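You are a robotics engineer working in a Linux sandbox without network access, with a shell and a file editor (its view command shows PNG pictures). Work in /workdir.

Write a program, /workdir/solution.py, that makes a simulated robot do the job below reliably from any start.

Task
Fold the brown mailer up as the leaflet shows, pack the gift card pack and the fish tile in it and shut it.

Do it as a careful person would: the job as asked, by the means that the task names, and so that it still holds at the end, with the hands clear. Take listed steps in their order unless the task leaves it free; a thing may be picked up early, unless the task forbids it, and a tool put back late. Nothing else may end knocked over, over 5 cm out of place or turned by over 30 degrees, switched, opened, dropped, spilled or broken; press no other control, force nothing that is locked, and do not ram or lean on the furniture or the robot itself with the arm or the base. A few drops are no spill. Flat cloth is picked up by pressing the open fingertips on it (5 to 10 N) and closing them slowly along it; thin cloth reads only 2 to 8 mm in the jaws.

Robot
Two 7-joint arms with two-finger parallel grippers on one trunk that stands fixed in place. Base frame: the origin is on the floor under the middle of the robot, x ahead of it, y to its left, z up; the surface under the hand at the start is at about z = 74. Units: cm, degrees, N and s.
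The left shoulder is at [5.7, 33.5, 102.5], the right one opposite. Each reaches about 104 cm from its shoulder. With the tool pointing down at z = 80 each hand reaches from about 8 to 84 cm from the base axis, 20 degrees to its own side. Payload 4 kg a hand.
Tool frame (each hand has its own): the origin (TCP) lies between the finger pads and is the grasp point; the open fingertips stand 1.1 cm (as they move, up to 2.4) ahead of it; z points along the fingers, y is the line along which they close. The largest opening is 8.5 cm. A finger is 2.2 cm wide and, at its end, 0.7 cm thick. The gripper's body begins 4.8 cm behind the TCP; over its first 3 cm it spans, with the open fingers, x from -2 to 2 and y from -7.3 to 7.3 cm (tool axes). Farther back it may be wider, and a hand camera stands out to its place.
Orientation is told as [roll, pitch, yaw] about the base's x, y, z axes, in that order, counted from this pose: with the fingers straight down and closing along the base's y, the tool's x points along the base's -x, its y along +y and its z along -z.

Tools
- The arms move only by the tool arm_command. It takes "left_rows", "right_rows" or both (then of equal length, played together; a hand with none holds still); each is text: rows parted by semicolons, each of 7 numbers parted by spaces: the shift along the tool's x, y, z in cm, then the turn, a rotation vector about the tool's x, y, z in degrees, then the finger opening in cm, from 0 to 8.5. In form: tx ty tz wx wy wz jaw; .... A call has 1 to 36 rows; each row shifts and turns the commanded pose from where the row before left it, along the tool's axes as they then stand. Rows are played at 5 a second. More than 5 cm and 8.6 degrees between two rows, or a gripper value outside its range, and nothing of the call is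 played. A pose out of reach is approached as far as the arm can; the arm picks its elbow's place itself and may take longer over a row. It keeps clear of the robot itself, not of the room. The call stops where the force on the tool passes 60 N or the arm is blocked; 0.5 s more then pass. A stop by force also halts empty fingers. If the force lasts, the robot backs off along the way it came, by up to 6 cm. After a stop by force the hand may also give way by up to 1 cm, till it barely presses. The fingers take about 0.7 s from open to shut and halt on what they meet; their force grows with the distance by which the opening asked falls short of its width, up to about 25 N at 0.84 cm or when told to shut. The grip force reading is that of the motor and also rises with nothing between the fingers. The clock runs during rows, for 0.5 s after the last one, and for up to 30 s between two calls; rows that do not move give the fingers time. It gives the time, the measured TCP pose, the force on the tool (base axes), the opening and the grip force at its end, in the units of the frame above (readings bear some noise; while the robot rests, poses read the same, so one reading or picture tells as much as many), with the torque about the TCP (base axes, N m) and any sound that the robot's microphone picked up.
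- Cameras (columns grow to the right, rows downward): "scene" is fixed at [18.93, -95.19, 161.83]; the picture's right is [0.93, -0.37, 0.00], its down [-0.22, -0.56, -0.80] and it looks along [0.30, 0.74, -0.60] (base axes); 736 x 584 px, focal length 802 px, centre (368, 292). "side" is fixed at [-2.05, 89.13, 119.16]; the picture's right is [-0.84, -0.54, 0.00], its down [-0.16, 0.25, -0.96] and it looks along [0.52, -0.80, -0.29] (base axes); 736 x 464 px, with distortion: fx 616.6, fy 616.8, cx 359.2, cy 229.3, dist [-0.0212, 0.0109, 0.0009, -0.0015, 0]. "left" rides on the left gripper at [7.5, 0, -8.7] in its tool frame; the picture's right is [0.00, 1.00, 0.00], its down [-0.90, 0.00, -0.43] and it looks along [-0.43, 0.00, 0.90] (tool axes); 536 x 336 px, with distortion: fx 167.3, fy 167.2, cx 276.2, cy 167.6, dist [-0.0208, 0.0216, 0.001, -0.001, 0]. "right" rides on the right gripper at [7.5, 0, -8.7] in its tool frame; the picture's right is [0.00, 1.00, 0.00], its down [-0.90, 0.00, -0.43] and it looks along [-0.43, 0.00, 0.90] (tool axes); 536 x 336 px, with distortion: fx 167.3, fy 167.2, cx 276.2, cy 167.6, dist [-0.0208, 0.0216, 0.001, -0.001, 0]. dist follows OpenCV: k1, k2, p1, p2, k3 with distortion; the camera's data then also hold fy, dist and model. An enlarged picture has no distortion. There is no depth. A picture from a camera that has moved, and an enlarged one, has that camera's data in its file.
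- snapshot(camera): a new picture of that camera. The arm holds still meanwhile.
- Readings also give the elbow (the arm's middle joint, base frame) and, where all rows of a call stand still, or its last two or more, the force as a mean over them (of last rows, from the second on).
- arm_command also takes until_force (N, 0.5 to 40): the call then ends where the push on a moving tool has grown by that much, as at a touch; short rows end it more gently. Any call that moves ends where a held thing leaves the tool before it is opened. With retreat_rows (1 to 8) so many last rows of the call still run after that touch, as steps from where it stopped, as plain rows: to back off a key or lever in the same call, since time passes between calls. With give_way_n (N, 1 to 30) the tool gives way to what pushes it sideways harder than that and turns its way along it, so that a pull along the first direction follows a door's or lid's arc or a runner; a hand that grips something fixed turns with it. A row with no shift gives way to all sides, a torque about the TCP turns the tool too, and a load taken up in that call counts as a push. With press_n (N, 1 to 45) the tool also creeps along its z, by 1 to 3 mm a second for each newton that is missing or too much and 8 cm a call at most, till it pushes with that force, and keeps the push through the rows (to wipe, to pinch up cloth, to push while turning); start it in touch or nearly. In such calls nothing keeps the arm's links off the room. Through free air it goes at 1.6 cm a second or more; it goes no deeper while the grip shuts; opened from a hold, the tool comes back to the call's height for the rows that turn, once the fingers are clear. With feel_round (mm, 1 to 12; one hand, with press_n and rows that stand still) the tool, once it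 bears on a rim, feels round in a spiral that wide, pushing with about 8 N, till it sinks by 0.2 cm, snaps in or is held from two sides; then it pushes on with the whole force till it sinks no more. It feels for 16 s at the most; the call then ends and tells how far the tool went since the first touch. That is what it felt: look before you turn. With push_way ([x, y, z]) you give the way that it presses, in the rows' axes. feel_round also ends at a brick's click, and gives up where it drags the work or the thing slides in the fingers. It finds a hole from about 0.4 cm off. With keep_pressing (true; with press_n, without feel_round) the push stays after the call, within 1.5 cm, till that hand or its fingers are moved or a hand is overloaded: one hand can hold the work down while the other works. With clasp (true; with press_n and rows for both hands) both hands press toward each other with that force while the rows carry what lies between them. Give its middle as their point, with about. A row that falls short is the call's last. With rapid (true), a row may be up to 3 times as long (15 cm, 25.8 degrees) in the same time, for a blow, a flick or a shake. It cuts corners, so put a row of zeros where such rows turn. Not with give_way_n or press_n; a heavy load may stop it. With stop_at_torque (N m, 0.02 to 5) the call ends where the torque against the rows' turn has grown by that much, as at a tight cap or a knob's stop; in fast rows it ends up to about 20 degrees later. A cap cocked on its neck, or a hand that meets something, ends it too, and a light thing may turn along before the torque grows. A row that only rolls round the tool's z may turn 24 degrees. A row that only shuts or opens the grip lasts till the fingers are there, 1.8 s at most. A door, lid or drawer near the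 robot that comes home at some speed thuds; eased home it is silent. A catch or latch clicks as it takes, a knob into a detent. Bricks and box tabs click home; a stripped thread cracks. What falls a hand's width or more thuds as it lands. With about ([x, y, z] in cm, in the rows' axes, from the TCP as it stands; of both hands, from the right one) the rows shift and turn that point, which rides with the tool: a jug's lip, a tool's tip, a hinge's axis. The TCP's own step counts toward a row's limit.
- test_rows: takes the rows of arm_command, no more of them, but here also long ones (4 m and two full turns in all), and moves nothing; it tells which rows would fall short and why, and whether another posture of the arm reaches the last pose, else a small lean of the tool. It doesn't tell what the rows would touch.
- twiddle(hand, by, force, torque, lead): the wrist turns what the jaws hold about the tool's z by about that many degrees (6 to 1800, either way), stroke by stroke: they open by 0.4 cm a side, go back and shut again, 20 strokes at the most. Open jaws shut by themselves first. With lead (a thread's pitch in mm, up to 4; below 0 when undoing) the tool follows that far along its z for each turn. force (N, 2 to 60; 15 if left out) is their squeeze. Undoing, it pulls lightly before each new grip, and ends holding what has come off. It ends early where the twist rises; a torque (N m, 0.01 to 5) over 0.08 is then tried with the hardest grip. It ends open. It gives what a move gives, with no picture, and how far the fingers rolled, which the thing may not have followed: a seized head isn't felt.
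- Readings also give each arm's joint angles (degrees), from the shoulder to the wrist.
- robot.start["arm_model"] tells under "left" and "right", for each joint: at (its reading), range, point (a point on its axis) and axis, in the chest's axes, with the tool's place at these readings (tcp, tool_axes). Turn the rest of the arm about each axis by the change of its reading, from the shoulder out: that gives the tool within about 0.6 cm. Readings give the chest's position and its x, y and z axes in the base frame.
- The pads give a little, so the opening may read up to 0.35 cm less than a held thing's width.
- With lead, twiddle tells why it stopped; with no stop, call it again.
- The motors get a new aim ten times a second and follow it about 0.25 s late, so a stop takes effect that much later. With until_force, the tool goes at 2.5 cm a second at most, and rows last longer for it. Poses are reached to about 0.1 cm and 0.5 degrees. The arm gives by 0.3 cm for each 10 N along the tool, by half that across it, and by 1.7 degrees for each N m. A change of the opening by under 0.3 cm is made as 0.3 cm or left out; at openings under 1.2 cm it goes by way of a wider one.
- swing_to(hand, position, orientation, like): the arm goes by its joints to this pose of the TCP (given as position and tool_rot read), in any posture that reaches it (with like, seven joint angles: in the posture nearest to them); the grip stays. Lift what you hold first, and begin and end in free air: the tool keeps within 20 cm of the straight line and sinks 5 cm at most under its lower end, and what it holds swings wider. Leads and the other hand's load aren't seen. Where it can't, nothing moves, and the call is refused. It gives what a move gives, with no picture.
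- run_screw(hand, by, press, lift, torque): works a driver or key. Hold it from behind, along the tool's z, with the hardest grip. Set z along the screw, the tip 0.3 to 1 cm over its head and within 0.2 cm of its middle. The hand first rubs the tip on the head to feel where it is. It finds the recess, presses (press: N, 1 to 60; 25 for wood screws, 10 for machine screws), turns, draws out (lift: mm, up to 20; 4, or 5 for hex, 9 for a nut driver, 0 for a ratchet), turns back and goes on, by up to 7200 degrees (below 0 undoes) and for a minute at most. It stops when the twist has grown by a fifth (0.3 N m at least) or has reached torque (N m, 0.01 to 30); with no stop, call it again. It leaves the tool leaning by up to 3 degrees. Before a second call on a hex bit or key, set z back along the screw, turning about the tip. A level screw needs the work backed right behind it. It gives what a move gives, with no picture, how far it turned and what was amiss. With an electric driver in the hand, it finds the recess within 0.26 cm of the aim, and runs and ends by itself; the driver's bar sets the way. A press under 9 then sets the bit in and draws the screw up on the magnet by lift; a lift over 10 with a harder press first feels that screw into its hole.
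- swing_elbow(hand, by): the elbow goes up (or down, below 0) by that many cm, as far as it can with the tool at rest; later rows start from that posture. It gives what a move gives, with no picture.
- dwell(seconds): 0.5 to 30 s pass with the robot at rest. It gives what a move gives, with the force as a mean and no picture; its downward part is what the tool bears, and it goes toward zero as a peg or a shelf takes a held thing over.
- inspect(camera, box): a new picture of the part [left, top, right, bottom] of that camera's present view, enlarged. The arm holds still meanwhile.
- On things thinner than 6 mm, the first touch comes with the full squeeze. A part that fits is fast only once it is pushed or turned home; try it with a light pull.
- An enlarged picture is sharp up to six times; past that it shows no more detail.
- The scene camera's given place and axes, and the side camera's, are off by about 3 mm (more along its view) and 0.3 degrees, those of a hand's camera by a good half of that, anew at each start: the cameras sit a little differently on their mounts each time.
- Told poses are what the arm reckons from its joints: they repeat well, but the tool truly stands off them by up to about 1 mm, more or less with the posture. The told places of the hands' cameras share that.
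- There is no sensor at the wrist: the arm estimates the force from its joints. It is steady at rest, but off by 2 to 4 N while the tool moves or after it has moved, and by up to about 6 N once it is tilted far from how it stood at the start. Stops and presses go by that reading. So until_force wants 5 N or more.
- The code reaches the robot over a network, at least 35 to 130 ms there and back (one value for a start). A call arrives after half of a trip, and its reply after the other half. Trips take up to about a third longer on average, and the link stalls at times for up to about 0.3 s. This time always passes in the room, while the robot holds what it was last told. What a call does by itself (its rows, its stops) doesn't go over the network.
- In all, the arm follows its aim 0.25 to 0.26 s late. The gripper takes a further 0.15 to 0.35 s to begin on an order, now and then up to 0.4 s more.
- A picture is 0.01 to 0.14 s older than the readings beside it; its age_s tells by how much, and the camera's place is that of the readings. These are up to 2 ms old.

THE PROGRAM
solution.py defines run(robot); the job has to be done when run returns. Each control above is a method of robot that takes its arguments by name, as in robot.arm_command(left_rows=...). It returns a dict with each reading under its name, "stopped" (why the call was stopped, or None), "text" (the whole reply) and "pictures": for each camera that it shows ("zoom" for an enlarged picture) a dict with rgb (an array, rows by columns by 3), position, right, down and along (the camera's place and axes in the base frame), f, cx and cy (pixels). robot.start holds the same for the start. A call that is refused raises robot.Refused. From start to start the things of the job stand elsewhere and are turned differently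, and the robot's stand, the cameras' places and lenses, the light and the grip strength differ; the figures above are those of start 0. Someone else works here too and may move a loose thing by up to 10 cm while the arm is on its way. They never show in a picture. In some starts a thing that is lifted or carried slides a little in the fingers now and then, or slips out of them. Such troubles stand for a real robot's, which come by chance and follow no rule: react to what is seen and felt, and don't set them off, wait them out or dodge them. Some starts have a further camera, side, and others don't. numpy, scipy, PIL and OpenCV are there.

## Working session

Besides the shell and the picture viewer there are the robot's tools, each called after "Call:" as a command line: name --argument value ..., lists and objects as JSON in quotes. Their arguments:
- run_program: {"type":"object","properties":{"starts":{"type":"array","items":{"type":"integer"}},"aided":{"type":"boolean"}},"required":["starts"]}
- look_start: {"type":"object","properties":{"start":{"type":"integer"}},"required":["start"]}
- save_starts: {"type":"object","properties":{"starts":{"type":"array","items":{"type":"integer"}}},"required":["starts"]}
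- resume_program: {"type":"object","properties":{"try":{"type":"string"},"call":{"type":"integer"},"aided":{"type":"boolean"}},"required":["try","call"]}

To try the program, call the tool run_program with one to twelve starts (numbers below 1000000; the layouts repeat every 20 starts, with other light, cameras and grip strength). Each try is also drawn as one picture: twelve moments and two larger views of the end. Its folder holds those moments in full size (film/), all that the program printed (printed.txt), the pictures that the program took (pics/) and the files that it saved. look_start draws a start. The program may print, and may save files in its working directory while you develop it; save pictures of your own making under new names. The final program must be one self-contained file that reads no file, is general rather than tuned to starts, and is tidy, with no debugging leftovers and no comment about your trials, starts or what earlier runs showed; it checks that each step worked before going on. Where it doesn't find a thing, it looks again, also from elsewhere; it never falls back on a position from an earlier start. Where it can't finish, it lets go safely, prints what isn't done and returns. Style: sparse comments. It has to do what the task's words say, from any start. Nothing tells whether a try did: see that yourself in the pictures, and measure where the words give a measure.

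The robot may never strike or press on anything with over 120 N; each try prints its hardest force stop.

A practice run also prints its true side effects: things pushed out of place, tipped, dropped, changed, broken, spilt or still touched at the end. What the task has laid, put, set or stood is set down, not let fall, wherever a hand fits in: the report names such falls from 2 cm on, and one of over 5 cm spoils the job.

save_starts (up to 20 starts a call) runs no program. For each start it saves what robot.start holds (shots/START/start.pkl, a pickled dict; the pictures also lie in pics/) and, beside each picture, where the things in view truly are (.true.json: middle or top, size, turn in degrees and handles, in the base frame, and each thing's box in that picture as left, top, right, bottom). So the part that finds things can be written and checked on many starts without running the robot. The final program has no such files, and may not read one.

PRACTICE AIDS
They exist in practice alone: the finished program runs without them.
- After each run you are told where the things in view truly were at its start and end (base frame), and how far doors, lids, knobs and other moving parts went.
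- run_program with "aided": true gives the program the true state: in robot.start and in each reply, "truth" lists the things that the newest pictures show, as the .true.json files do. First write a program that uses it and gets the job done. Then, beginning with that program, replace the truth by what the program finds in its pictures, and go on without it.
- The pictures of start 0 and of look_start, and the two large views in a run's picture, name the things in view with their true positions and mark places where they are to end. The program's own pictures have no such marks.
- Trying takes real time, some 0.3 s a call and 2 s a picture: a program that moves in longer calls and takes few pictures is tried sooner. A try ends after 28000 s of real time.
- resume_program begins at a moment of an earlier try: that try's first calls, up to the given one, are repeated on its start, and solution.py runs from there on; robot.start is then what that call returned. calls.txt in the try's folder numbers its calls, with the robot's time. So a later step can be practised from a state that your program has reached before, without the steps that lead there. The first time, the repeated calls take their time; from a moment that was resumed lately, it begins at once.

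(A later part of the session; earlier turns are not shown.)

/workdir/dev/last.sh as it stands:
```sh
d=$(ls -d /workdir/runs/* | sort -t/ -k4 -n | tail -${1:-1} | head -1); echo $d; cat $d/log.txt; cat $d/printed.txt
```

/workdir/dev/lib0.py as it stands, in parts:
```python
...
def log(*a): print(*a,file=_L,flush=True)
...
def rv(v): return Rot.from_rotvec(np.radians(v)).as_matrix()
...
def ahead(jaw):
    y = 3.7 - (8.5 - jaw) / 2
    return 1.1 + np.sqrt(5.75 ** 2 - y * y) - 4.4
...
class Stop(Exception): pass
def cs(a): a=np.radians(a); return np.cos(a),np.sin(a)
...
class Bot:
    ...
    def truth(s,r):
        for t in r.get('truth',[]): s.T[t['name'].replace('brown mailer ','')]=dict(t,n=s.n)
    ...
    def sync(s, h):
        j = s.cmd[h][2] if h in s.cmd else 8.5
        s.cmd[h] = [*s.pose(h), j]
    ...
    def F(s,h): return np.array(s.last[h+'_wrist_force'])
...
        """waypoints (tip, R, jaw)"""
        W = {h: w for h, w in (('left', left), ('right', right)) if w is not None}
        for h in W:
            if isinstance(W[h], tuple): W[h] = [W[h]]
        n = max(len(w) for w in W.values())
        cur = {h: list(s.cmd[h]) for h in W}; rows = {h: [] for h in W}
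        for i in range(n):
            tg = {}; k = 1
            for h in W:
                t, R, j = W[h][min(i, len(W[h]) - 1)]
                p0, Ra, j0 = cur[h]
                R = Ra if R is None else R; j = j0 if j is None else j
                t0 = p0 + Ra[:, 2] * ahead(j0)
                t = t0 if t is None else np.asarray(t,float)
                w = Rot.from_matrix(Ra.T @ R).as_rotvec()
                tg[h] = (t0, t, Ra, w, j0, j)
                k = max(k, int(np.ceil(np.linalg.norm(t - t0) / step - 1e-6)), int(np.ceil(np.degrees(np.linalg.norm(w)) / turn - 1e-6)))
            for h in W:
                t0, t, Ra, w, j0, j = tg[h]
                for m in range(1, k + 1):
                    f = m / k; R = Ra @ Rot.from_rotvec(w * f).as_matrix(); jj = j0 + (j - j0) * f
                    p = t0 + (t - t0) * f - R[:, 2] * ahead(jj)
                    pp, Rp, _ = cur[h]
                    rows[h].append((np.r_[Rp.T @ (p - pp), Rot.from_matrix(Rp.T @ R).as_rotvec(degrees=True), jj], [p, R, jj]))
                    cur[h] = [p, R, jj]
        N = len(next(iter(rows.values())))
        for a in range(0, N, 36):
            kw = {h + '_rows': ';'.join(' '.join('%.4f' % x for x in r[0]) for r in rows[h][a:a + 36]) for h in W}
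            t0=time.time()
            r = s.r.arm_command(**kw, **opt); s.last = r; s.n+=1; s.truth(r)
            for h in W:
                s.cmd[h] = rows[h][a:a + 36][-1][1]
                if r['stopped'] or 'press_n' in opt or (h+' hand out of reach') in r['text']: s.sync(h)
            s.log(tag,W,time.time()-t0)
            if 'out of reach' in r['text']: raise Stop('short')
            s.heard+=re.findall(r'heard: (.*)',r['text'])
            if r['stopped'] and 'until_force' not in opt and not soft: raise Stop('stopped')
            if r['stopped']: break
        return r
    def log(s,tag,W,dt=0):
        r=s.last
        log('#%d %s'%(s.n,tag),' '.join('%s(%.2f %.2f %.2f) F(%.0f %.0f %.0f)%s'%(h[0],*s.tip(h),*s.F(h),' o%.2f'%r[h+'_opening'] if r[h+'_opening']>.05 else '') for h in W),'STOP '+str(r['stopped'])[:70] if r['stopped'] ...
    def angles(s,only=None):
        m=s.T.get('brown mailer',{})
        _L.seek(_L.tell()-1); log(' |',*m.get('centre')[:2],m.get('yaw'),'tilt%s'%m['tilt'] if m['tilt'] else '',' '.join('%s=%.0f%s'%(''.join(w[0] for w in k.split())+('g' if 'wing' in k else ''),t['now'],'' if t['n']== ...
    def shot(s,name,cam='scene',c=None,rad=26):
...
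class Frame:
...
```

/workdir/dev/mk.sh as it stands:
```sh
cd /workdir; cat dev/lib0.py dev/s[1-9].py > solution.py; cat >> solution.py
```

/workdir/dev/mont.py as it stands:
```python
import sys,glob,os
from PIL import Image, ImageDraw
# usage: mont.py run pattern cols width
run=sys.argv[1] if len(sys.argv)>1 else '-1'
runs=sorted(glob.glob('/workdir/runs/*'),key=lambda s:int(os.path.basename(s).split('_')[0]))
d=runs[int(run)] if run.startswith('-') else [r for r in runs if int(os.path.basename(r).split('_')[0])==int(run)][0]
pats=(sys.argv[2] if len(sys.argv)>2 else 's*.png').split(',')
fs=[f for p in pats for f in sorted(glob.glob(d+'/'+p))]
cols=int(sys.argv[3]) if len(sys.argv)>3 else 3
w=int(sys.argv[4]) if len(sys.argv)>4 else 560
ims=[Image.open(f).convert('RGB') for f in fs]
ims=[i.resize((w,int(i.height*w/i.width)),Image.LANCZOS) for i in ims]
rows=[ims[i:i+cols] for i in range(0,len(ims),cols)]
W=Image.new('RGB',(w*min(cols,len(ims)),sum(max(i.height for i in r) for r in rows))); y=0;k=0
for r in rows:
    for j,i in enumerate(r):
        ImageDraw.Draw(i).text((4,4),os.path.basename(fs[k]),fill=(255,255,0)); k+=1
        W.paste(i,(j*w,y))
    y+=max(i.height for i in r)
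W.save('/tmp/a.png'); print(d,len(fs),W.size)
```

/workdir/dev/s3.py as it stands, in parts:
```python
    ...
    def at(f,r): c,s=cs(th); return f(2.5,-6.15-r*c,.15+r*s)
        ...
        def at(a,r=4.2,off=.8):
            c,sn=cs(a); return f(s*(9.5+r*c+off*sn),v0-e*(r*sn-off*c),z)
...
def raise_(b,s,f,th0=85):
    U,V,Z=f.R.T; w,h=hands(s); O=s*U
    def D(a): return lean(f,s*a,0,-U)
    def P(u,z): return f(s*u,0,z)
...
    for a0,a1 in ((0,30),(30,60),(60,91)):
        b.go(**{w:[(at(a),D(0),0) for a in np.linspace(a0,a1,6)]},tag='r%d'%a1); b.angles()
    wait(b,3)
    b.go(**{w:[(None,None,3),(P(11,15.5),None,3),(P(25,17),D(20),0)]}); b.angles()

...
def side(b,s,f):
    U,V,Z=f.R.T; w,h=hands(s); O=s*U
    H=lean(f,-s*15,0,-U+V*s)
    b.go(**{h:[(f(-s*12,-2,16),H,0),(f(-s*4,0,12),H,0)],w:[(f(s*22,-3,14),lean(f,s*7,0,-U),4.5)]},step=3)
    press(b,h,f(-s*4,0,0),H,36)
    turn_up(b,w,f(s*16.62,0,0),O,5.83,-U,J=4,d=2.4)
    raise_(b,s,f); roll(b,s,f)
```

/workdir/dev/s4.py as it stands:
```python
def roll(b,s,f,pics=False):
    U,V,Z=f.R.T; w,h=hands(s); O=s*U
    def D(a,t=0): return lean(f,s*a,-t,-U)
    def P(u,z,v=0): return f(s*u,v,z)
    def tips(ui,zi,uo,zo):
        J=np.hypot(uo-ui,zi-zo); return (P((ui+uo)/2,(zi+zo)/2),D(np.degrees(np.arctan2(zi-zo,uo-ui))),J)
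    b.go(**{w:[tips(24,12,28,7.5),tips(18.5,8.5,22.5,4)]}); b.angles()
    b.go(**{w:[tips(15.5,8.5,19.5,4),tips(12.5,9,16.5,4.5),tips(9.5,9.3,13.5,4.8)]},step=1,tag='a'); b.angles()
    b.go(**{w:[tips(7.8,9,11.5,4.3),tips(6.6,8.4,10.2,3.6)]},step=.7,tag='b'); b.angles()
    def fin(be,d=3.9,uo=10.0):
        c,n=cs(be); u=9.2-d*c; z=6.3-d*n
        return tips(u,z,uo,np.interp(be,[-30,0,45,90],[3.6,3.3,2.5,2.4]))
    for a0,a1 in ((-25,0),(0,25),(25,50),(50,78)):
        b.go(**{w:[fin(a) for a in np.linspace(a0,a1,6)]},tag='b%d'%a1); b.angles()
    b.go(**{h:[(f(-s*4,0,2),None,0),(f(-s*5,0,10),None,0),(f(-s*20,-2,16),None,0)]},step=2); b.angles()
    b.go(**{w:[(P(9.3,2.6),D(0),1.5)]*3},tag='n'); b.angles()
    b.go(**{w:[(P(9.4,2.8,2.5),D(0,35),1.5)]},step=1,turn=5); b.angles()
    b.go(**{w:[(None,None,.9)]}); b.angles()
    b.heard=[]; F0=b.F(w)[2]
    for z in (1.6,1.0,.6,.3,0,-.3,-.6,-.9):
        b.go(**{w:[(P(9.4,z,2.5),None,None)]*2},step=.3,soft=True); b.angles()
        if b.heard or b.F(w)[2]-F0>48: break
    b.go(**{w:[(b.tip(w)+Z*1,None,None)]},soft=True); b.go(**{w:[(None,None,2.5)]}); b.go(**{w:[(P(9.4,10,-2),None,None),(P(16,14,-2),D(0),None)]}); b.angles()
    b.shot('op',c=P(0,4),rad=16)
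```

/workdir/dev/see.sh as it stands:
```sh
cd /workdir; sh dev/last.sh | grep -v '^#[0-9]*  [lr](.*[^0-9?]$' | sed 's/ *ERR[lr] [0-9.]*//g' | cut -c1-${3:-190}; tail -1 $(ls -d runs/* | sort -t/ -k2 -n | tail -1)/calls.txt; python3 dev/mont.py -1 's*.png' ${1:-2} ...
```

View /tmp/a.png

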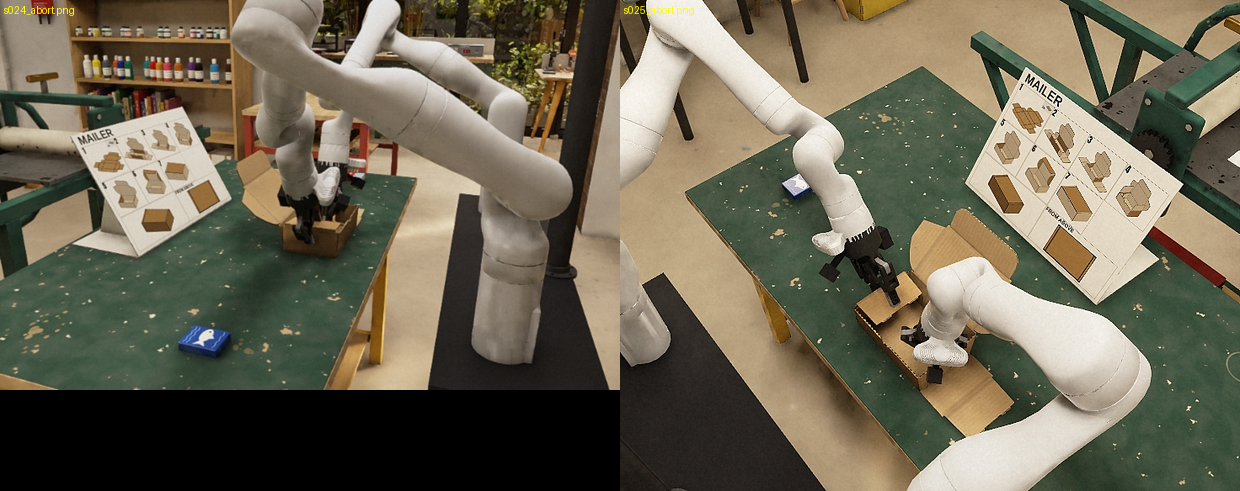

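```bash
cd /workdir; grep -h "STOP" runs/*/log.txt | sed 's/.*STOP//' | cut -c1-90 | sort | uniq -c | sort -rn | head; python3 - <<'EOF'
s=open('dev/lib0.py').read()
a=s.index("    def go(s,"); b=s.index("    def log(s,tag")
new='''    def go(s, left=None, right=None, step=2.0, turn=8.0, tag='', soft=False, **opt):
        """waypoints (tip, R, jaw)"""
        W = {h: w for h, w in (('left', left), ('right', right)) if w is not None}
        for h in W:
            if isinstance(W[h], tuple): W[h] = [W[h]]
        n = max(len(w) for w in W.values())
        cur = {h: list(s.cmd[h]) for h in W}; path = {h: [] for h in W}
        for i in range(n):
            tg = {}; k = 1
            for h in W:
                t, R, j = W[h][min(i, len(W[h]) - 1)]
                p0, Ra, j0 = cur[h]
                R = Ra if R is None else R; j = j0 if j is None else j
                t0 = p0 + Ra[:, 2] * ahead(j0)
                t = t0 if t is None else np.asarray(t,float)
                w = Rot.from_matrix(Ra.T @ R).as_rotvec()
                tg[h] = (t0, t, Ra, w, j0, j)
                k = max(k, int(np.ceil(np.linalg.norm(t - t0) / step - 1e-6)), int(np.ceil(np.degrees(np.linalg.norm(w)) / turn - 1e-6)))
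            for h in W:
                t0, t, Ra, w, j0, j = tg[h]
                for m in range(1, k + 1):
                    f = m / k; R = Ra @ Rot.from_rotvec(w * f).as_matrix(); jj = j0 + (j - j0) * f
                    cur[h] = [t0 + (t - t0) * f - R[:, 2] * ahead(jj), R, jj]; path[h].append(cur[h])
        N = len(next(iter(path.values()))); a=0; again=0
        while a<N:
            kw={}
            for h in W:
                rows=[]; pp,Rp,_=s.cmd[h]
                for p,R,j in path[h][a:a+36]:
                    w=Rot.from_matrix(Rp.T @ R).as_rotvec(degrees=True); d=Rp.T @ (p - pp)
                    w*=min(1,8.5/(np.linalg.norm(w)+1e-9)); d*=min(1,4.9/(np.linalg.norm(d)+1e-9))
                    rows.append(' '.join('%.4f' % x for x in (*d,*w,j))); pp,Rp=pp+Rp@d,Rp@rv(w)
                kw[h+'_rows']=';'.join(rows); cur[h]=[pp,Rp,j]
            r = s.r.arm_command(**kw, **opt); s.last = r; s.n+=1; s.truth(r)
            for h in W:
                s.cmd[h] = cur[h]
                if r['stopped'] or 'press_n' in opt or (h+' hand out of reach') in r['text']: s.sync(h)
            s.log(tag,W)
            s.heard+=re.findall(r'heard: (.*)',r['text'])
            if 'out of reach' in r['text']: raise Stop('short')
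            if r['stopped'] and 'held thing left' in r['stopped'] and not soft and again<4:
                again+=1; a+=int(re.search(r'row (\\d+)',r['stopped'])[1])-1; continue
            if r['stopped'] and 'until_force' not in opt and not soft: raise Stop('stopped')
            if r['stopped']: break
            a+=36
        return r
'''
s=s[:a]+new+s[b:]
s=s.replace("str(r['stopped'])[:70]","str(r['stopped'])[:170]")
open('dev/lib0.py','w').write(s)
EOF
sh dev/mk.sh <<'EOF'
def main(b):
    for s in (-1,1):
        f=Frame(b); side(b,s,f)
EOF
```

```text
     10  stopped in row 5 (right hand): the force on the tool changed by as muc 
      5  stopped in row 4 (right hand): the force on the tool changed by as muc 
      2  stopped in row 3 (left hand): the held thing left the tool; the comman 
      1  stopped in row 6 (right hand): the force on the tool changed by as muc 
      1  stopped in row 5 (right hand): the held thing left the tool; the comma  ERRl 1.37
      1  stopped in row 4 (left hand): the held thing left the tool; the comman ['heard: click, cl
      1  stopped in row 17 (right hand): the arm was blocked; the commanded pos ['stops so far: 1'
      1  stopped in row 11 (right hand): the force on the tool passed its limit ['stops so far: 1,
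      1  stopped in row 1 (left hand): the held thing left the tool; the comman  ERRr 1.71
```

Call:
resume_program --try "040_start19" --call 105 --aided true

```text
start 19: the program ran to its end; ended at 335 s after 20 calls; force stops 1, the hardest at 60 N; side effects: mailer is still touched; mailer left inner is still touched; picture: runs/047_start19/film.png
truly, at the start (base frame, cm): brown mailer middle [42.6, 3.7, 74.1], turned -90.0 degrees; gift card pack middle [72.9, -19.5, 74.8], turned 13.0 degrees; brown mailer inside top [43.0, 3.7, 74.3], turned -90.0 degrees; fish tile middle [68.4, 24.0, 74.8], turned 93.0 degrees; brown mailer right back ear middle [51.7, -8.6, 74.1], turned to 0.0 degrees (shut 90.0, open 0.0); brown mailer right inner wall middle [42.5, -16.0, 74.1], turned to 0.0 degrees (shut 90.0, open 0.0); brown mailer right wall top middle [42.6, -12.6, 74.1], turned to 0.0 degrees (shut 90.0, open 0.0); brown mailer left inner wall middle [42.7, 23.3, 74.1], turned to 0.0 degrees (shut 90.0, open 0.0); brown mailer left back ear middle [51.8, 15.8, 74.1], turned to 0.0 degrees (shut 90.0, open 0.0); brown mailer left wall top middle [42.7, 19.9, 74.1], turned to 0.0 degrees (shut 90.0, open 0.0); brown mailer right outer wall middle [42.6, -9.2, 74.1], turned to 0.0 degrees (shut 90.0, open 0.0); brown mailer left outer wall middle [42.7, 16.6, 74.1], turned to 0.0 degrees (shut 90.0, open 0.0); brown mailer right lid wing middle [61.0, -7.4, 74.1], turned to 0.0 degrees (shut 90.0, open 0.0); brown mailer left lid wing middle [61.1, 14.5, 74.1], turned to 0.0 degrees (shut 90.0, open 0.0); brown mailer left front ear middle [33.6, 15.9, 74.1], turned to -0.0 degrees (shut 90.0, open 0.0); brown mailer back wall middle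 [51.9, 3.6, 74.1], turned to -0.0 degrees (shut 90.0, open 0.0)
truly, at the end (base frame, cm): brown mailer middle [46.3, 0.1, 74.1], turned -90.0 degrees; gift card pack middle [51.7, -50.0, 74.8], turned 90.0 degrees; brown mailer inside top [46.7, 0.1, 74.3], turned -90.0 degrees; fish tile middle [51.9, 48.0, 74.8], turned 90.0 degrees; brown mailer left inner wall middle [46.3, 11.0, 83.7], turned to 21.5 degrees (shut 90.0, open 0.0); brown mailer left wall top middle [46.3, 11.5, 80.4], turned to 1.6 degrees (shut 90.0, open 0.0); brown mailer right front ear middle [42.7, -9.5, 77.2], turned to 86.7 degrees (shut 90.0, open 0.0); brown mailer right back ear middle [50.5, -9.7, 77.6], turned to 82.1 degrees (shut 90.0, open 0.0); brown mailer front wall middle [40.0, 0.1, 77.2], turned to 86.6 degrees (shut 90.0, open 0.0); brown mailer back wall middle [53.1, 0.1, 77.1], turned to 77.2 degrees (shut 90.0, open 0.0); brown mailer left outer wall middle [46.3, 10.7, 77.1], turned to 76.4 degrees (shut 90.0, open 0.0); brown mailer right outer wall middle [46.3, -12.8, 74.2], turned to 0.5 degrees (shut 90.0, open 0.0); brown mailer left back ear middle [50.4, 9.8, 77.6], turned to 85.7 degrees (shut 90.0, open 0.0); brown mailer left front ear middle [42.7, 9.7, 77.2], turned to 87.9 degrees (shut 90.0, open 0.0); brown mailer right wall top middle [46.3, -16.2, 74.2], turned to -0.0 degrees (shut 90.0, open 0.0); brown mailer left lid wing middle [58.3, 11.1, 84.2], turned to 0.8 degrees (shut 90.0, open 0.0)
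truly, parts that move: brown mailer right back ear turns from 90 (shut) to 0 (open) degrees: 0 at the start, 0 to 82.1 on the way, 82.1 at the end; brown mailer right inner wall turns from 90 (shut) to 0 (open) degrees: 0 at the start, 0 to 0 on the way, -0 at the end; brown mailer right wall top turns from 90 (shut) to 0 (open) degrees: 0 at the start, 0 to 0 on the way, -0 at the end; brown mailer left inner wall turns from 90 (shut) to 0 (open) degrees: 0 at the start, 0 to 68.9 on the way, 21.5 at the end; brown mailer left back ear turns from 90 (shut) to 0 (open) degrees: 0 at the start, 0 to 89.5 on the way, 85.7 at the end; brown mailer left wall top turns from 90 (shut) to 0 (open) degrees: 0 at the start, -3.1 to 11.4 on the way, 1.6 at the end; brown mailer right outer wall turns from 90 (shut) to 0 (open) degrees: 0 at the start, 0 to 3.5 on the way, 0.5 at the end; brown mailer left outer wall turns from 90 (shut) to 0 (open) degrees: 0 at the start, -0.1 to 89.6 on the way, 76.4 at the end
```

```bash
sh /workdir/dev/see.sh 2 620 250 | tail -n +17 | sed 's/llwg=1?* //; s/tf=24?//; s/ l=-3[56]?*//'
```

```text
125 335.3 s snapshot
/workdir/runs/047_start19 2 (1240, 491)
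```

View /tmp/a.png

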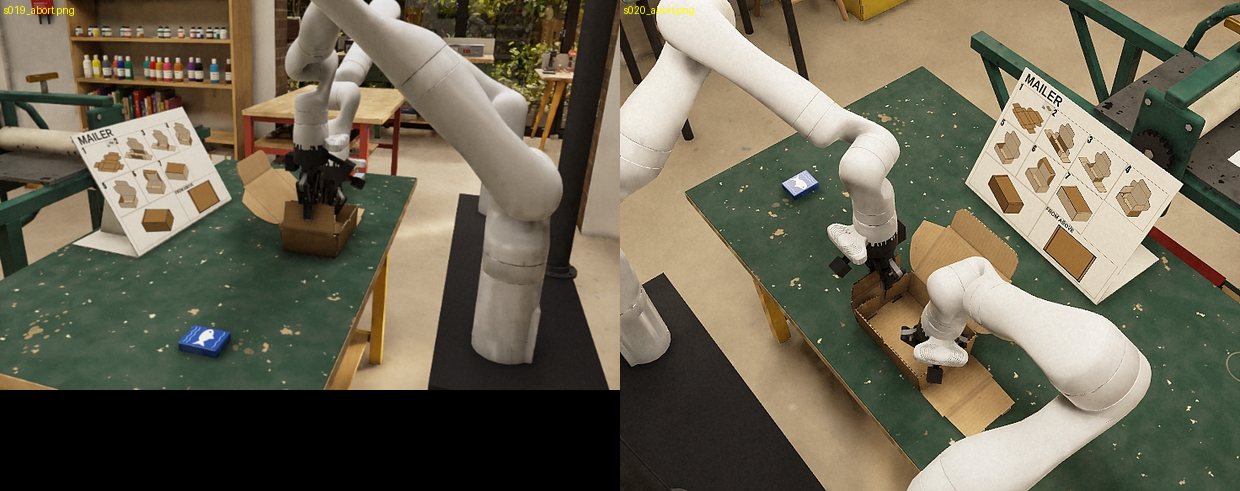

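```bash
cd /workdir; tail -6 runs/047_start19/log.txt | cut -c1-400
```

```text
#13  l(46.15 16.51 76.62) F(4 -1 -1) o0.28   ERRr 1.64 | 46.2 0.1 -90.0  bw=78 fw=88 lbe=79 lfe=85 liw=69 llwg=1 low=10 lwt=11 l=-35? rbe=82 rfe=87 tf=24?
#14 r30 l(46.08 15.31 79.62) F(2 -6 -8) o0.28   ERRr 1.65 | 46.2 0.2 -90.0  bw=78 fw=88 lbe=79 lfe=85 liw=46 llwg=1 low=38 lwt=5 l=-35? rbe=82 rfe=87 tf=24?
#15 r60 l(46.07 13.12 81.80) F(2 -2 -10) o0.28   ERRr 1.74 | 46.2 0.2 -90.0 tilt1 bw=78 fw=87 lbe=81 lfe=86 liw=26 llwg=1 low=62 lwt=1 l=-35? rbe=82 rfe=87 row=2 tf=24?
#16 r91 l(46.17 9.83 83.01) F(2 2 -10) o0.28   ERRr 1.87 | 46.3 0.2 -90.0 tilt3 bw=78 fw=87 lbe=89 lfe=90 liw=2 llwg=1 low=89 lwt=-3 l=-35? rbe=82 rfe=87 row=4 tf=24?
#18  l(46.27 9.72 83.01) F(2 1 0) o3.01 STOP stopped in row 1 (right hand): the force on the tool passed its limit at 60 N (the readings are from after the stop); the commanded pose is now the measured one ['stops so far: 1, the hardest at 60 N'] ERRr 1.72
ABORT stopped [-0.8, 45.1, -51.4, 97.2, 40.6, 58.4, 115.0] [-6.4, 59.3, -57.0, 103.8, 57.8, 40.4, 150.1]
```

```bash
cd /workdir; python3 - <<'EOF'
s=open('dev/s3.py').read()
s=s.replace("def at(ph,d=2.5): c,n=cs(ph); return P(9.83+6.7*c,.15+6.4*n+d)","def at(ph,d=1.5): c,n=cs(ph); return P(9.83+6.79*c,.15+6.79*n+d)")
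s=s.replace("for a0,a1 in ((0,30),(30,60),(60,91)):","b.go(**{h:(b.cmd[h][0]+b.cmd[h][1][:,2]*ahead(0)+Z*.45,None,None)})\n    for a0,a1 in ((10,30),(30,60),(60,91)):")
open('dev/s3.py','w').write(s)
EOF
cat > dev/see.sh <<'EOF'
cd /workdir; sh dev/last.sh | grep -v '^#[0-9]*  [lr](.*[^0-9?]$' | sed 's/ *ERR[lr] [0-9.]*//g; s/[a-z]*=-*[0-9]*? *//g; s/llwg=1 //; s/the commanded pose is now the measured one//; s/stopped in //' | cut -c1-${3:-190}; tail -1 $(ls -d runs/* | sort -t/ -k2 -n | tail -1)/calls.txt; python3 dev/mont.py -1 's*.png' ${1:-2} ${2:-500} 2>/dev/null
EOF
sh dev/mk.sh <<'EOF'
def main(b):
    for s in (-1,1):
        f=Frame(b); side(b,s,f)
EOF
```

```text
(no output)
```

Call:
resume_program --try "040_start19" --call 105 --aided true

```text
start 19: the program ran to its end; ended at 407 s after 57 calls; force stops 0; side effects: mailer left side is still touched; mailer left inner is still touched; picture: runs/048_start19/film.png
truly, at the start (base frame, cm): brown mailer middle [42.6, 3.7, 74.1], turned -90.0 degrees; gift card pack middle [72.9, -19.5, 74.8], turned 13.0 degrees; brown mailer inside top [43.0, 3.7, 74.3], turned -90.0 degrees; fish tile middle [68.4, 24.0, 74.8], turned 93.0 degrees; brown mailer right back ear middle [51.7, -8.6, 74.1], turned to 0.0 degrees (shut 90.0, open 0.0); brown mailer right inner wall middle [42.5, -16.0, 74.1], turned to 0.0 degrees (shut 90.0, open 0.0); brown mailer right wall top middle [42.6, -12.6, 74.1], turned to 0.0 degrees (shut 90.0, open 0.0); brown mailer left inner wall middle [42.7, 23.3, 74.1], turned to 0.0 degrees (shut 90.0, open 0.0); brown mailer left back ear middle [51.8, 15.8, 74.1], turned to 0.0 degrees (shut 90.0, open 0.0); brown mailer left wall top middle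 [42.7, 19.9, 74.1], turned to 0.0 degrees (shut 90.0, open 0.0); brown mailer right outer wall middle [42.6, -9.2, 74.1], turned to 0.0 degrees (shut 90.0, open 0.0); brown mailer left outer wall middle [42.7, 16.6, 74.1], turned to 0.0 degrees (shut 90.0, open 0.0); brown mailer right lid wing middle [61.0, -7.4, 74.1], turned to 0.0 degrees (shut 90.0, open 0.0); brown mailer left lid wing middle [61.1, 14.5, 74.1], turned to 0.0 degrees (shut 90.0, open 0.0); brown mailer left front ear middle [33.6, 15.9, 74.1], turned to -0.0 degrees (shut 90.0, open 0.0); brown mailer back wall middle [51.9, 3.6, 74.1], turned to -0.0 degrees (shut 90.0, open 0.0)
truly, at the end (base frame, cm): brown mailer middle [33.2, 7.1, 75.9], turned -151.0 degrees; gift card pack middle [51.7, -50.0, 74.8], turned 90.0 degrees; brown mailer inside top [33.4, 6.8, 76.0], turned -151.0 degrees; fish tile middle [51.9, 48.0, 74.8], turned 90.0 degrees; brown mailer left inner wall middle [41.6, 11.7, 77.3], turned to 92.6 degrees (shut 90.0, open 0.0); brown mailer left outer wall middle [42.2, 12.0, 77.1], turned to 89.6 degrees (shut 90.0, open 0.0); brown mailer left wall top middle [42.4, 12.1, 80.2], turned to 87.9 degrees (shut 90.0, open 0.0); brown mailer left front ear middle [40.2, 15.0, 77.2], turned to 89.5 degrees (shut 90.0, open 0.0); brown mailer left back ear middle [43.6, 8.8, 77.1], turned to 89.5 degrees (shut 90.0, open 0.0); brown mailer back wall middle [36.7, 1.9, 78.9], turned to 88.0 degrees (shut 90.0, open 0.0); brown mailer left lid wing middle [47.5, 8.0, 85.9], turned to 0.7 degrees (shut 90.0, open 0.0); brown mailer front wall middle [30.6, 12.9, 78.8], turned to 87.2 degrees (shut 90.0, open 0.0); brown mailer right back ear middle [26.9, -0.5, 80.6], turned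 to 81.4 degrees (shut 90.0, open 0.0); brown mailer lid middle [38.1, 2.7, 87.8], turned to 4.1 degrees (shut 90.0, open 0.0); brown mailer right lid wing middle [28.6, -2.4, 89.8], turned to 1.2 degrees (shut 90.0, open 0.0); brown mailer right outer wall middle [22.1, 1.0, 78.1], turned to -0.6 degrees (shut 90.0, open 0.0)
truly, parts that move: brown mailer right back ear turns from 90 (shut) to 0 (open) degrees: 0 at the start, 0 to 82.1 on the way, 81.4 at the end; brown mailer right inner wall turns from 90 (shut) to 0 (open) degrees: 0 at the start, 0 to 0.4 on the way, 0.4 at the end; brown mailer right wall top turns from 90 (shut) to 0 (open) degrees: 0 at the start, 0 to 0.4 on the way, 0.3 at the end; brown mailer left inner wall turns from 90 (shut) to 0 (open) degrees: 0 at the start, 0 to 122.8 on the way, 92.6 at the end; brown mailer left back ear turns from 90 (shut) to 0 (open) degrees: 0 at the start, 0 to 90.7 on the way, 89.5 at the end; brown mailer left wall top turns from 90 (shut) to 0 (open) degrees: 0 at the start, -3.2 to 87.9 on the way, 87.9 at the end; brown mailer right outer wall turns from 90 (shut) to 0 (open) degrees: 0 at the start, -0.6 to 1.3 on the way, -0.6 at the end; brown mailer left outer wall turns from 90 (shut) to 0 (open) degrees: 0 at the start, -0.1 to 90.4 on the way, 89.6 at the end
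```

```bash
sh /workdir/dev/see.sh 2 620 250 | tail -n +10
```

```text
#12  l(46.15 16.64 76.60) F(2 2 -1) o0.66 | 46.2 0.0 -90.0  bw=78 fw=88 lbe=79 lfe=85 liw=65 low=9 lwt=12 rbe=82 rfe=87 
#13  l(46.14 16.51 76.63) F(2 -1 -1) o0.32 | 46.2 0.1 -90.0  bw=78 fw=88 lbe=79 lfe=85 liw=69 low=9 lwt=11 rbe=82 rfe=87 
#14  r(46.27 -3.94 74.42) F(-3 -4 27)
#15 r30 l(46.17 15.61 79.06) F(2 -2 -5) o0.32 | 46.2 0.1 -90.0  bw=78 fw=88 lbe=79 lfe=85 liw=51 low=32 lwt=7 rbe=82 rfe=87 
#16 r60 l(46.20 13.18 81.58) F(1 -1 -7) o0.32 | 46.2 0.1 -90.0 tilt1 bw=77 fw=87 lbe=81 lfe=86 liw=28 low=60 lwt=1 rbe=82 rfe=87 row=1 
#17 r91 l(46.18 9.81 82.44) F(0 2 -6) o0.32 | 46.3 0.1 -90.0 tilt1 bw=77 fw=87 lbe=90 lfe=90 liw=2 low=90 lwt=-3 rbe=82 rfe=87 row=1 
#19  l(46.18 25.00 91.14) F(2 -1 -1) | 46.3 0.1 -90.0  bw=77 fw=87 lbe=80 lfe=85 liw=23 l=-35 rbe=82 rfe=87 row=1 
#20  l(46.15 20.46 80.36) F(3 -1 -0) o6.09 | 46.3 0.1 -90.0  bw=77 fw=87 lbe=80 lfe=85 liw=23 low=48 lwt=1 l=-35 rbe=82 rfe=87 row=1 
#21 a l(46.17 11.58 81.10) F(2 -0 -2) o6.09 | 46.3 0.1 -90.0  bw=77 fw=86 lbe=88 lfe=89 liw=27 low=86 lwt=3 rbe=82 rfe=87 row=1 
#22 b l(46.22 8.53 80.06) F(1 2 1) o6.09 | 46.3 0.1 -90.0  bw=77 fw=86 lbe=91 lfe=90 liw=52 low=90 lwt=11 rbe=82 rfe=87 row=1 
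#23 b0 l(46.21 7.68 78.85) F(2 0 0) o5.56 | 46.3 0.1 -90.0  bw=77 fw=86 lbe=90 lfe=90 liw=85 low=90 lwt=12 rbe=82 rfe=87 row=1 
#24 b25 l(46.17 7.86 77.83) F(0 2 1) o4.72 | 46.3 0.1 -90.0  bw=77 fw=86 lbe=90 lfe=90 liw=108 low=90 lwt=10 rbe=82 rfe=87 row=1 
#25 b50 l(46.31 8.37 77.15) F(-1 1 5) o3.46 | 46.3 0.1 -90.0  bw=78 fw=86 lbe=90 lfe=90 liw=123 low=90 lwt=15 rbe=82 rfe=87 row=1 
#26 b78 l(46.32 8.73 76.82) F(1 -4 1) o2.73 | 46.3 0.1 -90.0  bw=78 fw=86 lbe=90 lfe=90 liw=120 low=90 lwt=32 rbe=82 rfe=87 row=1 
#27  r(44.26 -20.05 90.06) F(1 1 0)   | 46.5 0.3 -90.0  bw=80 fw=86 lbe=90 lfe=90 liw=117 low=90 lwt=45 l=-35 
#28 n l(46.38 9.33 76.72) F(2 1 3) o1.61   | 46.5 0.2 -90.0  bw=81 fw=86 lbe=90 lfe=90 liw=122 low=90 lwt=46 l=-35 rfe=87 
#29  l(48.67 9.41 76.80) F(0 2 -0) o1.50   | 48.3 0.2 -91.0  bw=82 fw=86 lbe=90 lfe=90 liw=122 low=90 lwt=48 l=-36 rfe=87 
#30  l(48.66 9.45 76.80) F(1 1 -1) o1.08   | 48.5 0.0 -90.0  bw=82 fw=86 lbe=90 lfe=90 liw=121 low=90 lwt=56 l=-36 rfe=87 
#31  l(48.84 9.48 75.96) F(0 3 7) o1.05   | 48.5 0.0 -90.0  bw=82 fw=86 lbe=90 lfe=90 liw=121 low=90 lwt=58 l=-36 rfe=86 
#32  l(48.86 9.51 75.40) F(-0 2 7) o1.05   | 48.5 0.1 -90.0  bw=82 fw=86 lbe=90 lfe=90 liw=120 low=90 lwt=58 l=-36 rfe=86 
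#33  l(48.84 9.52 75.33) F(-1 4 13) o1.05   | 48.5 0.1 -90.0  bw=82 fw=86 lbe=90 lfe=90 liw=120 low=90 lwt=59 l=-36 rfe=86 
#34  l(48.83 9.51 75.28) F(-3 4 18) o1.01 | 48.5 0.1 -90.0  bw=83 fw=86 lbe=90 lfe=90 liw=116 low=90 lwt=62 l=-36 rfe=86 
#35  l(48.82 9.50 75.23) F(-4 5 24) o1.01 | 48.6 0.1 -90.0  bw=83 fw=86 lbe=90 lfe=90 liw=113 low=90 lwt=66 l=-36 rfe=86 
#36  l(48.82 9.47 75.16) F(-4 6 29) o1.05 | 48.5 0.0 -90.0  bw=83 fw=86 lbe=90 lfe=90 liw=110 low=90 lwt=69 l=-36 rfe=86 
#37  l(48.81 9.44 75.14) F(-4 6 35) o1.01 | 48.5 0.0 -91.0  bw=83 fw=86 lbe=90 lfe=90 liw=110 low=90 lwt=69 l=-36 rfe=86 
#38  l(48.81 9.42 75.10) F(-5 8 40) o1.05 | 48.5 0.0 -91.0  bw=83 fw=86 lbe=90 lfe=90 liw=110 low=90 lwt=69 l=-36 rfe=86 
#41  l(44.20 15.96 88.04) F(1 -0 -1) o2.52   | 40.3 8.2 -105.0 tilt48 bw=83 fw=86 lbe=89 lfe=89 liw=108 low=89 lwt=52 l=-36 rfe=86 
#46 press l(41.46 11.95 76.04) F(-6 9 53) o0.91
#47 press l(41.48 11.91 76.03) F(-5 8 49) o0.91
#48  r(35.29 -12.61 75.81) F(-1 1 2) o4.13  ['heard: click, click']
#49  r(35.34 -12.57 74.27) F(-0 1 6) o4.13
#50  r(35.81 -10.68 74.27) F(-1 -2 5) o4.13 | 33.1 7.2 -151.0 tilt10 bw=87 fw=87 lbe=90 lfe=90 liw=97 low=90 lwt=83 rbe=82 rlwg=1 row=-1 
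#51 57 r(36.29 -8.56 78.13) F(-0 -0 1) o4.13 | 33.1 7.1 -151.0 tilt10 bw=87 fw=87 lbe=90 lfe=90 liw=96 low=90 lwt=85 rbe=82 rlwg=1 row=-1 
#53  r(35.38 -12.31 75.22) F(-0 0 2) o4.13 | 33.2 7.1 -151.0 tilt10 bw=87 fw=87 lbe=90 lfe=90 liw=94 low=90 lwt=86 rbe=82 rlwg=1 row=-1 
#54  r(36.50 -7.90 76.52) F(0 1 2) o0.63 | 33.2 7.1 -151.0 tilt10 bw=88 fw=87 lbe=90 lfe=90 liw=93 low=90 lwt=88 l=4 rbe=81 rlwg=1 row=-1 
#55  r(36.45 -7.92 76.59) F(1 0 2) | 33.2 7.1 -151.0 tilt10 bw=88 fw=87 lbe=90 lfe=90 liw=93 low=90 lwt=88 l=4 rbe=81 rlwg=1 row=-1 
ABORT empty [-25.0, 69.7, -77.5, 114.7, 70.8, 55.3, 157.3] [7.8, 45.3, -47.6, 114.2, 49.7, 43.8, 80.4]
162 406.9 s snapshot
/workdir/runs/048_start19 3 (1240, 982)
```

View /tmp/a.png

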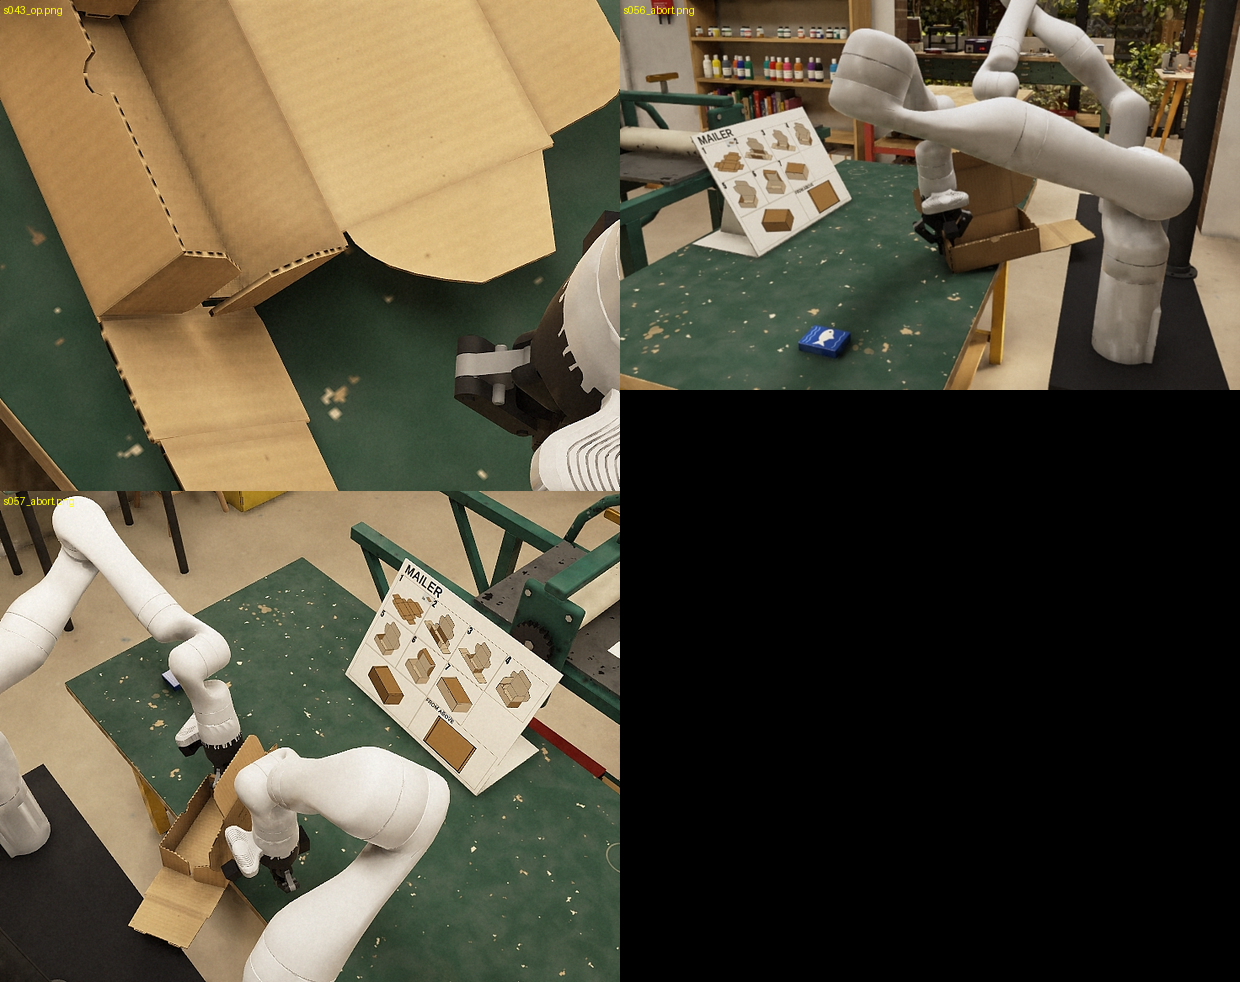

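```bash
cd /workdir; python3 - <<'EOF'
s=open('dev/s4.py').read()
l="    b.go(**{h:[(f(-s*4,0,2),None,0),(f(-s*5,0,10),None,0),(f(-s*20,-2,16),None,0)]},step=2); b.angles()\n"
s=s.replace(l,'').replace("    b.shot('op'",l+"    b.shot('op'").replace(",2.5),D(0,35)",",3),D(0,35)").replace("P(9.4,z,2.5)","P(9.4,z,3)").replace("-.6,-.9):","-.6,-.9,-1.2):").replace("(1.6,1.0,.6,.3,0,","(1.0,.3,0,")
open('dev/s4.py','w').write(s)
EOF
sh dev/mk.sh <<'EOF'
def main(b):
    for s in (-1,1):
        f=Frame(b); side(b,s,f)
EOF
```

```text
(no output)
```

Call:
resume_program --try "040_start19" --call 105 --aided true

```text
start 19: the program ran to its end; ended at 405 s after 57 calls; force stops 0; side effects: mailer is still touched; mailer left roll is still touched; mailer left inner is still touched; picture: runs/049_start19/film.png
truly, at the start (base frame, cm): brown mailer middle [42.6, 3.7, 74.1], turned -90.0 degrees; gift card pack middle [72.9, -19.5, 74.8], turned 13.0 degrees; brown mailer inside top [43.0, 3.7, 74.3], turned -90.0 degrees; fish tile middle [68.4, 24.0, 74.8], turned 93.0 degrees; brown mailer right back ear middle [51.7, -8.6, 74.1], turned to 0.0 degrees (shut 90.0, open 0.0); brown mailer right inner wall middle [42.5, -16.0, 74.1], turned to 0.0 degrees (shut 90.0, open 0.0); brown mailer right wall top middle [42.6, -12.6, 74.1], turned to 0.0 degrees (shut 90.0, open 0.0); brown mailer left inner wall middle [42.7, 23.3, 74.1], turned to 0.0 degrees (shut 90.0, open 0.0); brown mailer left back ear middle [51.8, 15.8, 74.1], turned to 0.0 degrees (shut 90.0, open 0.0); brown mailer left wall top middle [42.7, 19.9, 74.1], turned to 0.0 degrees (shut 90.0, open 0.0); brown mailer right outer wall middle [42.6, -9.2, 74.1],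 turned to 0.0 degrees (shut 90.0, open 0.0); brown mailer left outer wall middle [42.7, 16.6, 74.1], turned to 0.0 degrees (shut 90.0, open 0.0); brown mailer right lid wing middle [61.0, -7.4, 74.1], turned to 0.0 degrees (shut 90.0, open 0.0); brown mailer left lid wing middle [61.1, 14.5, 74.1], turned to 0.0 degrees (shut 90.0, open 0.0); brown mailer left front ear middle [33.6, 15.9, 74.1], turned to -0.0 degrees (shut 90.0, open 0.0); brown mailer back wall middle [51.9, 3.6, 74.1], turned to -0.0 degrees (shut 90.0, open 0.0)
truly, at the end (base frame, cm): brown mailer middle [48.8, 0.0, 74.1], turned -91.0 degrees; gift card pack middle [51.7, -50.0, 74.8], turned 90.0 degrees; brown mailer inside top [49.2, 0.0, 74.3], turned -91.0 degrees; fish tile middle [51.9, 48.0, 74.8], turned 90.0 degrees; brown mailer left inner wall middle [49.0, 9.1, 77.4], turned to 101.7 degrees (shut 90.0, open 0.0); brown mailer left outer wall middle [49.1, 9.8, 77.2], turned to 89.6 degrees (shut 90.0, open 0.0); brown mailer right wall top middle [48.4, -16.3, 74.2], turned to 0.0 degrees (shut 90.0, open 0.0); brown mailer left back ear middle [52.6, 9.4, 77.2], turned to 89.5 degrees (shut 90.0, open 0.0); brown mailer left wall top middle [49.1, 9.5, 80.3], turned to 77.5 degrees (shut 90.0, open 0.0); brown mailer left front ear middle [45.5, 9.6, 77.2], turned to 89.5 degrees (shut 90.0, open 0.0); brown mailer right inner wall middle [48.3, -19.6, 74.2], turned to -0.0 degrees (shut 90.0, open 0.0); brown mailer back wall middle [55.1, -0.2, 77.2], turned to 87.9 degrees (shut 90.0, open 0.0); brown mailer right outer wall middle [48.5, -12.9, 74.2], turned to 0.3 degrees (shut 90.0, open 0.0); brown mailer front wall middle [42.6, 0.1, 77.2], turned to 88.0 degrees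 (shut 90.0, open 0.0); brown mailer right front ear middle [45.1, -9.6, 77.2], turned to 86.6 degrees (shut 90.0, open 0.0); brown mailer right back ear middle [52.1, -10.0, 77.2], turned to 82.0 degrees (shut 90.0, open 0.0)
truly, parts that move: brown mailer right back ear turns from 90 (shut) to 0 (open) degrees: 0 at the start, 0 to 82.1 on the way, 82 at the end; brown mailer right inner wall turns from 90 (shut) to 0 (open) degrees: 0 at the start, 0 to 0 on the way, -0 at the end; brown mailer right wall top turns from 90 (shut) to 0 (open) degrees: 0 at the start, -0.1 to 0 on the way, 0 at the end; brown mailer left inner wall turns from 90 (shut) to 0 (open) degrees: 0 at the start, 0 to 123.1 on the way, 101.7 at the end; brown mailer left back ear turns from 90 (shut) to 0 (open) degrees: 0 at the start, 0 to 90.6 on the way, 89.5 at the end; brown mailer left wall top turns from 90 (shut) to 0 (open) degrees: 0 at the start, -3.2 to 79.6 on the way, 77.5 at the end; brown mailer right outer wall turns from 90 (shut) to 0 (open) degrees: 0 at the start, 0 to 1.1 on the way, 0.3 at the end; brown mailer left outer wall turns from 90 (shut) to 0 (open) degrees: 0 at the start, -0.1 to 90.4 on the way, 89.6 at the end
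```

```bash
sh /workdir/dev/see.sh 2 620 250 | tail -n +23
```

```text
#26 b50 l(46.20 8.35 77.07) F(-1 3 5) o3.57 | 46.3 0.1 -90.0  bw=78 fw=86 lbe=90 lfe=90 liw=123 low=90 lwt=14 rbe=82 rfe=87 row=1 
#27 b78 l(46.27 8.99 76.64) F(1 -2 2) o2.80 | 46.4 0.4 -90.0  bw=79 fw=86 lbe=90 lfe=90 liw=121 low=90 lwt=31 rbe=82 rfe=87 
#28 n l(46.24 9.31 76.59) F(2 3 2) o2.20 | 46.3 0.4 -90.0  bw=80 fw=86 lbe=90 lfe=90 liw=118 low=90 lwt=42 rbe=82 rfe=87 
#29  l(49.09 9.21 76.99) F(-1 1 2) o1.61 | 48.3 0.0 -94.0  bw=81 fw=86 lbe=90 lfe=90 liw=121 low=90 lwt=49 rbe=82 rfe=87 
#30  l(49.14 9.40 76.83) F(-1 2 2) o1.15 | 48.5 0.0 -92.0  bw=82 fw=86 lbe=90 lfe=90 liw=122 low=90 lwt=54 rbe=82 rfe=87 
#31  l(49.41 9.45 75.52) F(-1 5 10) o1.08 | 48.5 0.0 -92.0  bw=82 fw=86 lbe=90 lfe=90 liw=121 low=90 lwt=57 rbe=82 rfe=87 
#32  l(49.37 9.45 75.34) F(-3 7 23) o1.08 | 48.5 0.0 -92.0  bw=82 fw=86 lbe=90 lfe=90 liw=119 low=90 lwt=59 rbe=82 rfe=87 
#33  l(49.39 9.47 75.28) F(-4 8 29) o1.05 | 48.5 0.0 -92.0  bw=83 fw=86 lbe=90 lfe=90 liw=116 low=90 lwt=63 rbe=82 rfe=87 
#34  l(49.37 9.43 75.20) F(-5 9 33) o1.08 | 48.5 0.0 -92.0  bw=83 fw=86 lbe=90 lfe=90 liw=111 low=90 lwt=68 rbe=82 rfe=87 
#35  l(49.36 9.41 75.15) F(-6 9 38) o1.08 | 48.5 0.0 -92.0  bw=83 fw=86 lbe=90 lfe=90 liw=106 low=90 lwt=72 rbe=82 rfe=87 
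#36  l(49.22 9.45 75.06) F(-1 2 2) o1.01 STOP row 2 (left hand): the held thing left the tool;  ['heard: click, click'] | 48.5 0.0 -92.0  bw=84 fw=87 lbe=90 lfe=90 liw=101 low=90 lwt=80 rbe=82 rfe=87 
#37  l(49.37 9.40 76.02) F(1 1 -2) o1.15
#38  l(49.40 9.35 75.97) F(0 0 -1) o2.52
#39  l(44.23 15.95 87.79) F(1 1 -1) o2.52 | 48.6 -0.1 -92.0  bw=88 fw=88 lbe=90 lfe=90 liw=102 low=90 lwt=77 l=-35 rbe=82 rfe=87 row=1 
#40  r(44.36 -19.82 91.40) F(1 1 2) | 48.6 -0.1 -92.0  fw=88 lbe=90 lfe=90 liw=102 low=90 lwt=77 rbe=82 rfe=87 
#43  l(48.83 3.83 85.82) F(1 1 0) r(45.02 -21.89 89.39) F(-0 2 2) o4.55
#44  l(48.87 3.78 75.64) F(2 1 -0)
#45 press l(49.13 3.47 74.59) F(-0 -2 17)
#46 press l(49.18 3.37 74.47) F(-2 -3 25)
#47 press l(49.19 3.37 74.42) F(-4 -1 32)
#48  r(48.00 -21.37 77.16) F(-1 1 2) o3.95
#49  r(47.99 -21.35 75.53) F(1 -0 3) o3.95
#50  r(48.13 -19.43 75.53) F(1 -0 2) o3.95 | 48.7 0.0 -92.0  bw=88 fw=88 lbe=90 lfe=90 liw=102 low=90 lwt=77 rbe=82 rfe=87 
#51 57 r(48.15 -17.26 79.54) F(0 -1 1) o3.95 | 48.8 0.0 -92.0  bw=88 fw=88 lbe=90 lfe=90 liw=102 low=90 lwt=77 rbe=82 rfe=87 
#53  r(48.01 -21.07 76.58) F(1 2 2) o3.95 | 48.8 0.0 -91.0  bw=88 fw=88 lbe=90 lfe=90 liw=102 low=90 lwt=78 rbe=82 rfe=87 
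#54  r(48.12 -16.50 77.92) F(-1 2 1) o0.73 | 48.8 0.0 -91.0  bw=88 fw=88 lbe=90 lfe=90 liw=102 low=90 lwt=78 rbe=82 rfe=87 
#55  r(48.15 -16.58 77.94) F(-1 2 1) | 48.8 0.0 -91.0  bw=88 fw=88 lbe=90 lfe=90 liw=102 low=90 lwt=78 rbe=82 rfe=87 
ABORT empty [-5.7, 61.3, -58.1, 99.3, 60.4, 43.9, 152.6] [-12.0, 52.5, -56.4, 102.6, 53.6, 56.2, 110.8]
162 405.1 s snapshot
/workdir/runs/049_start19 3 (1240, 982)
```

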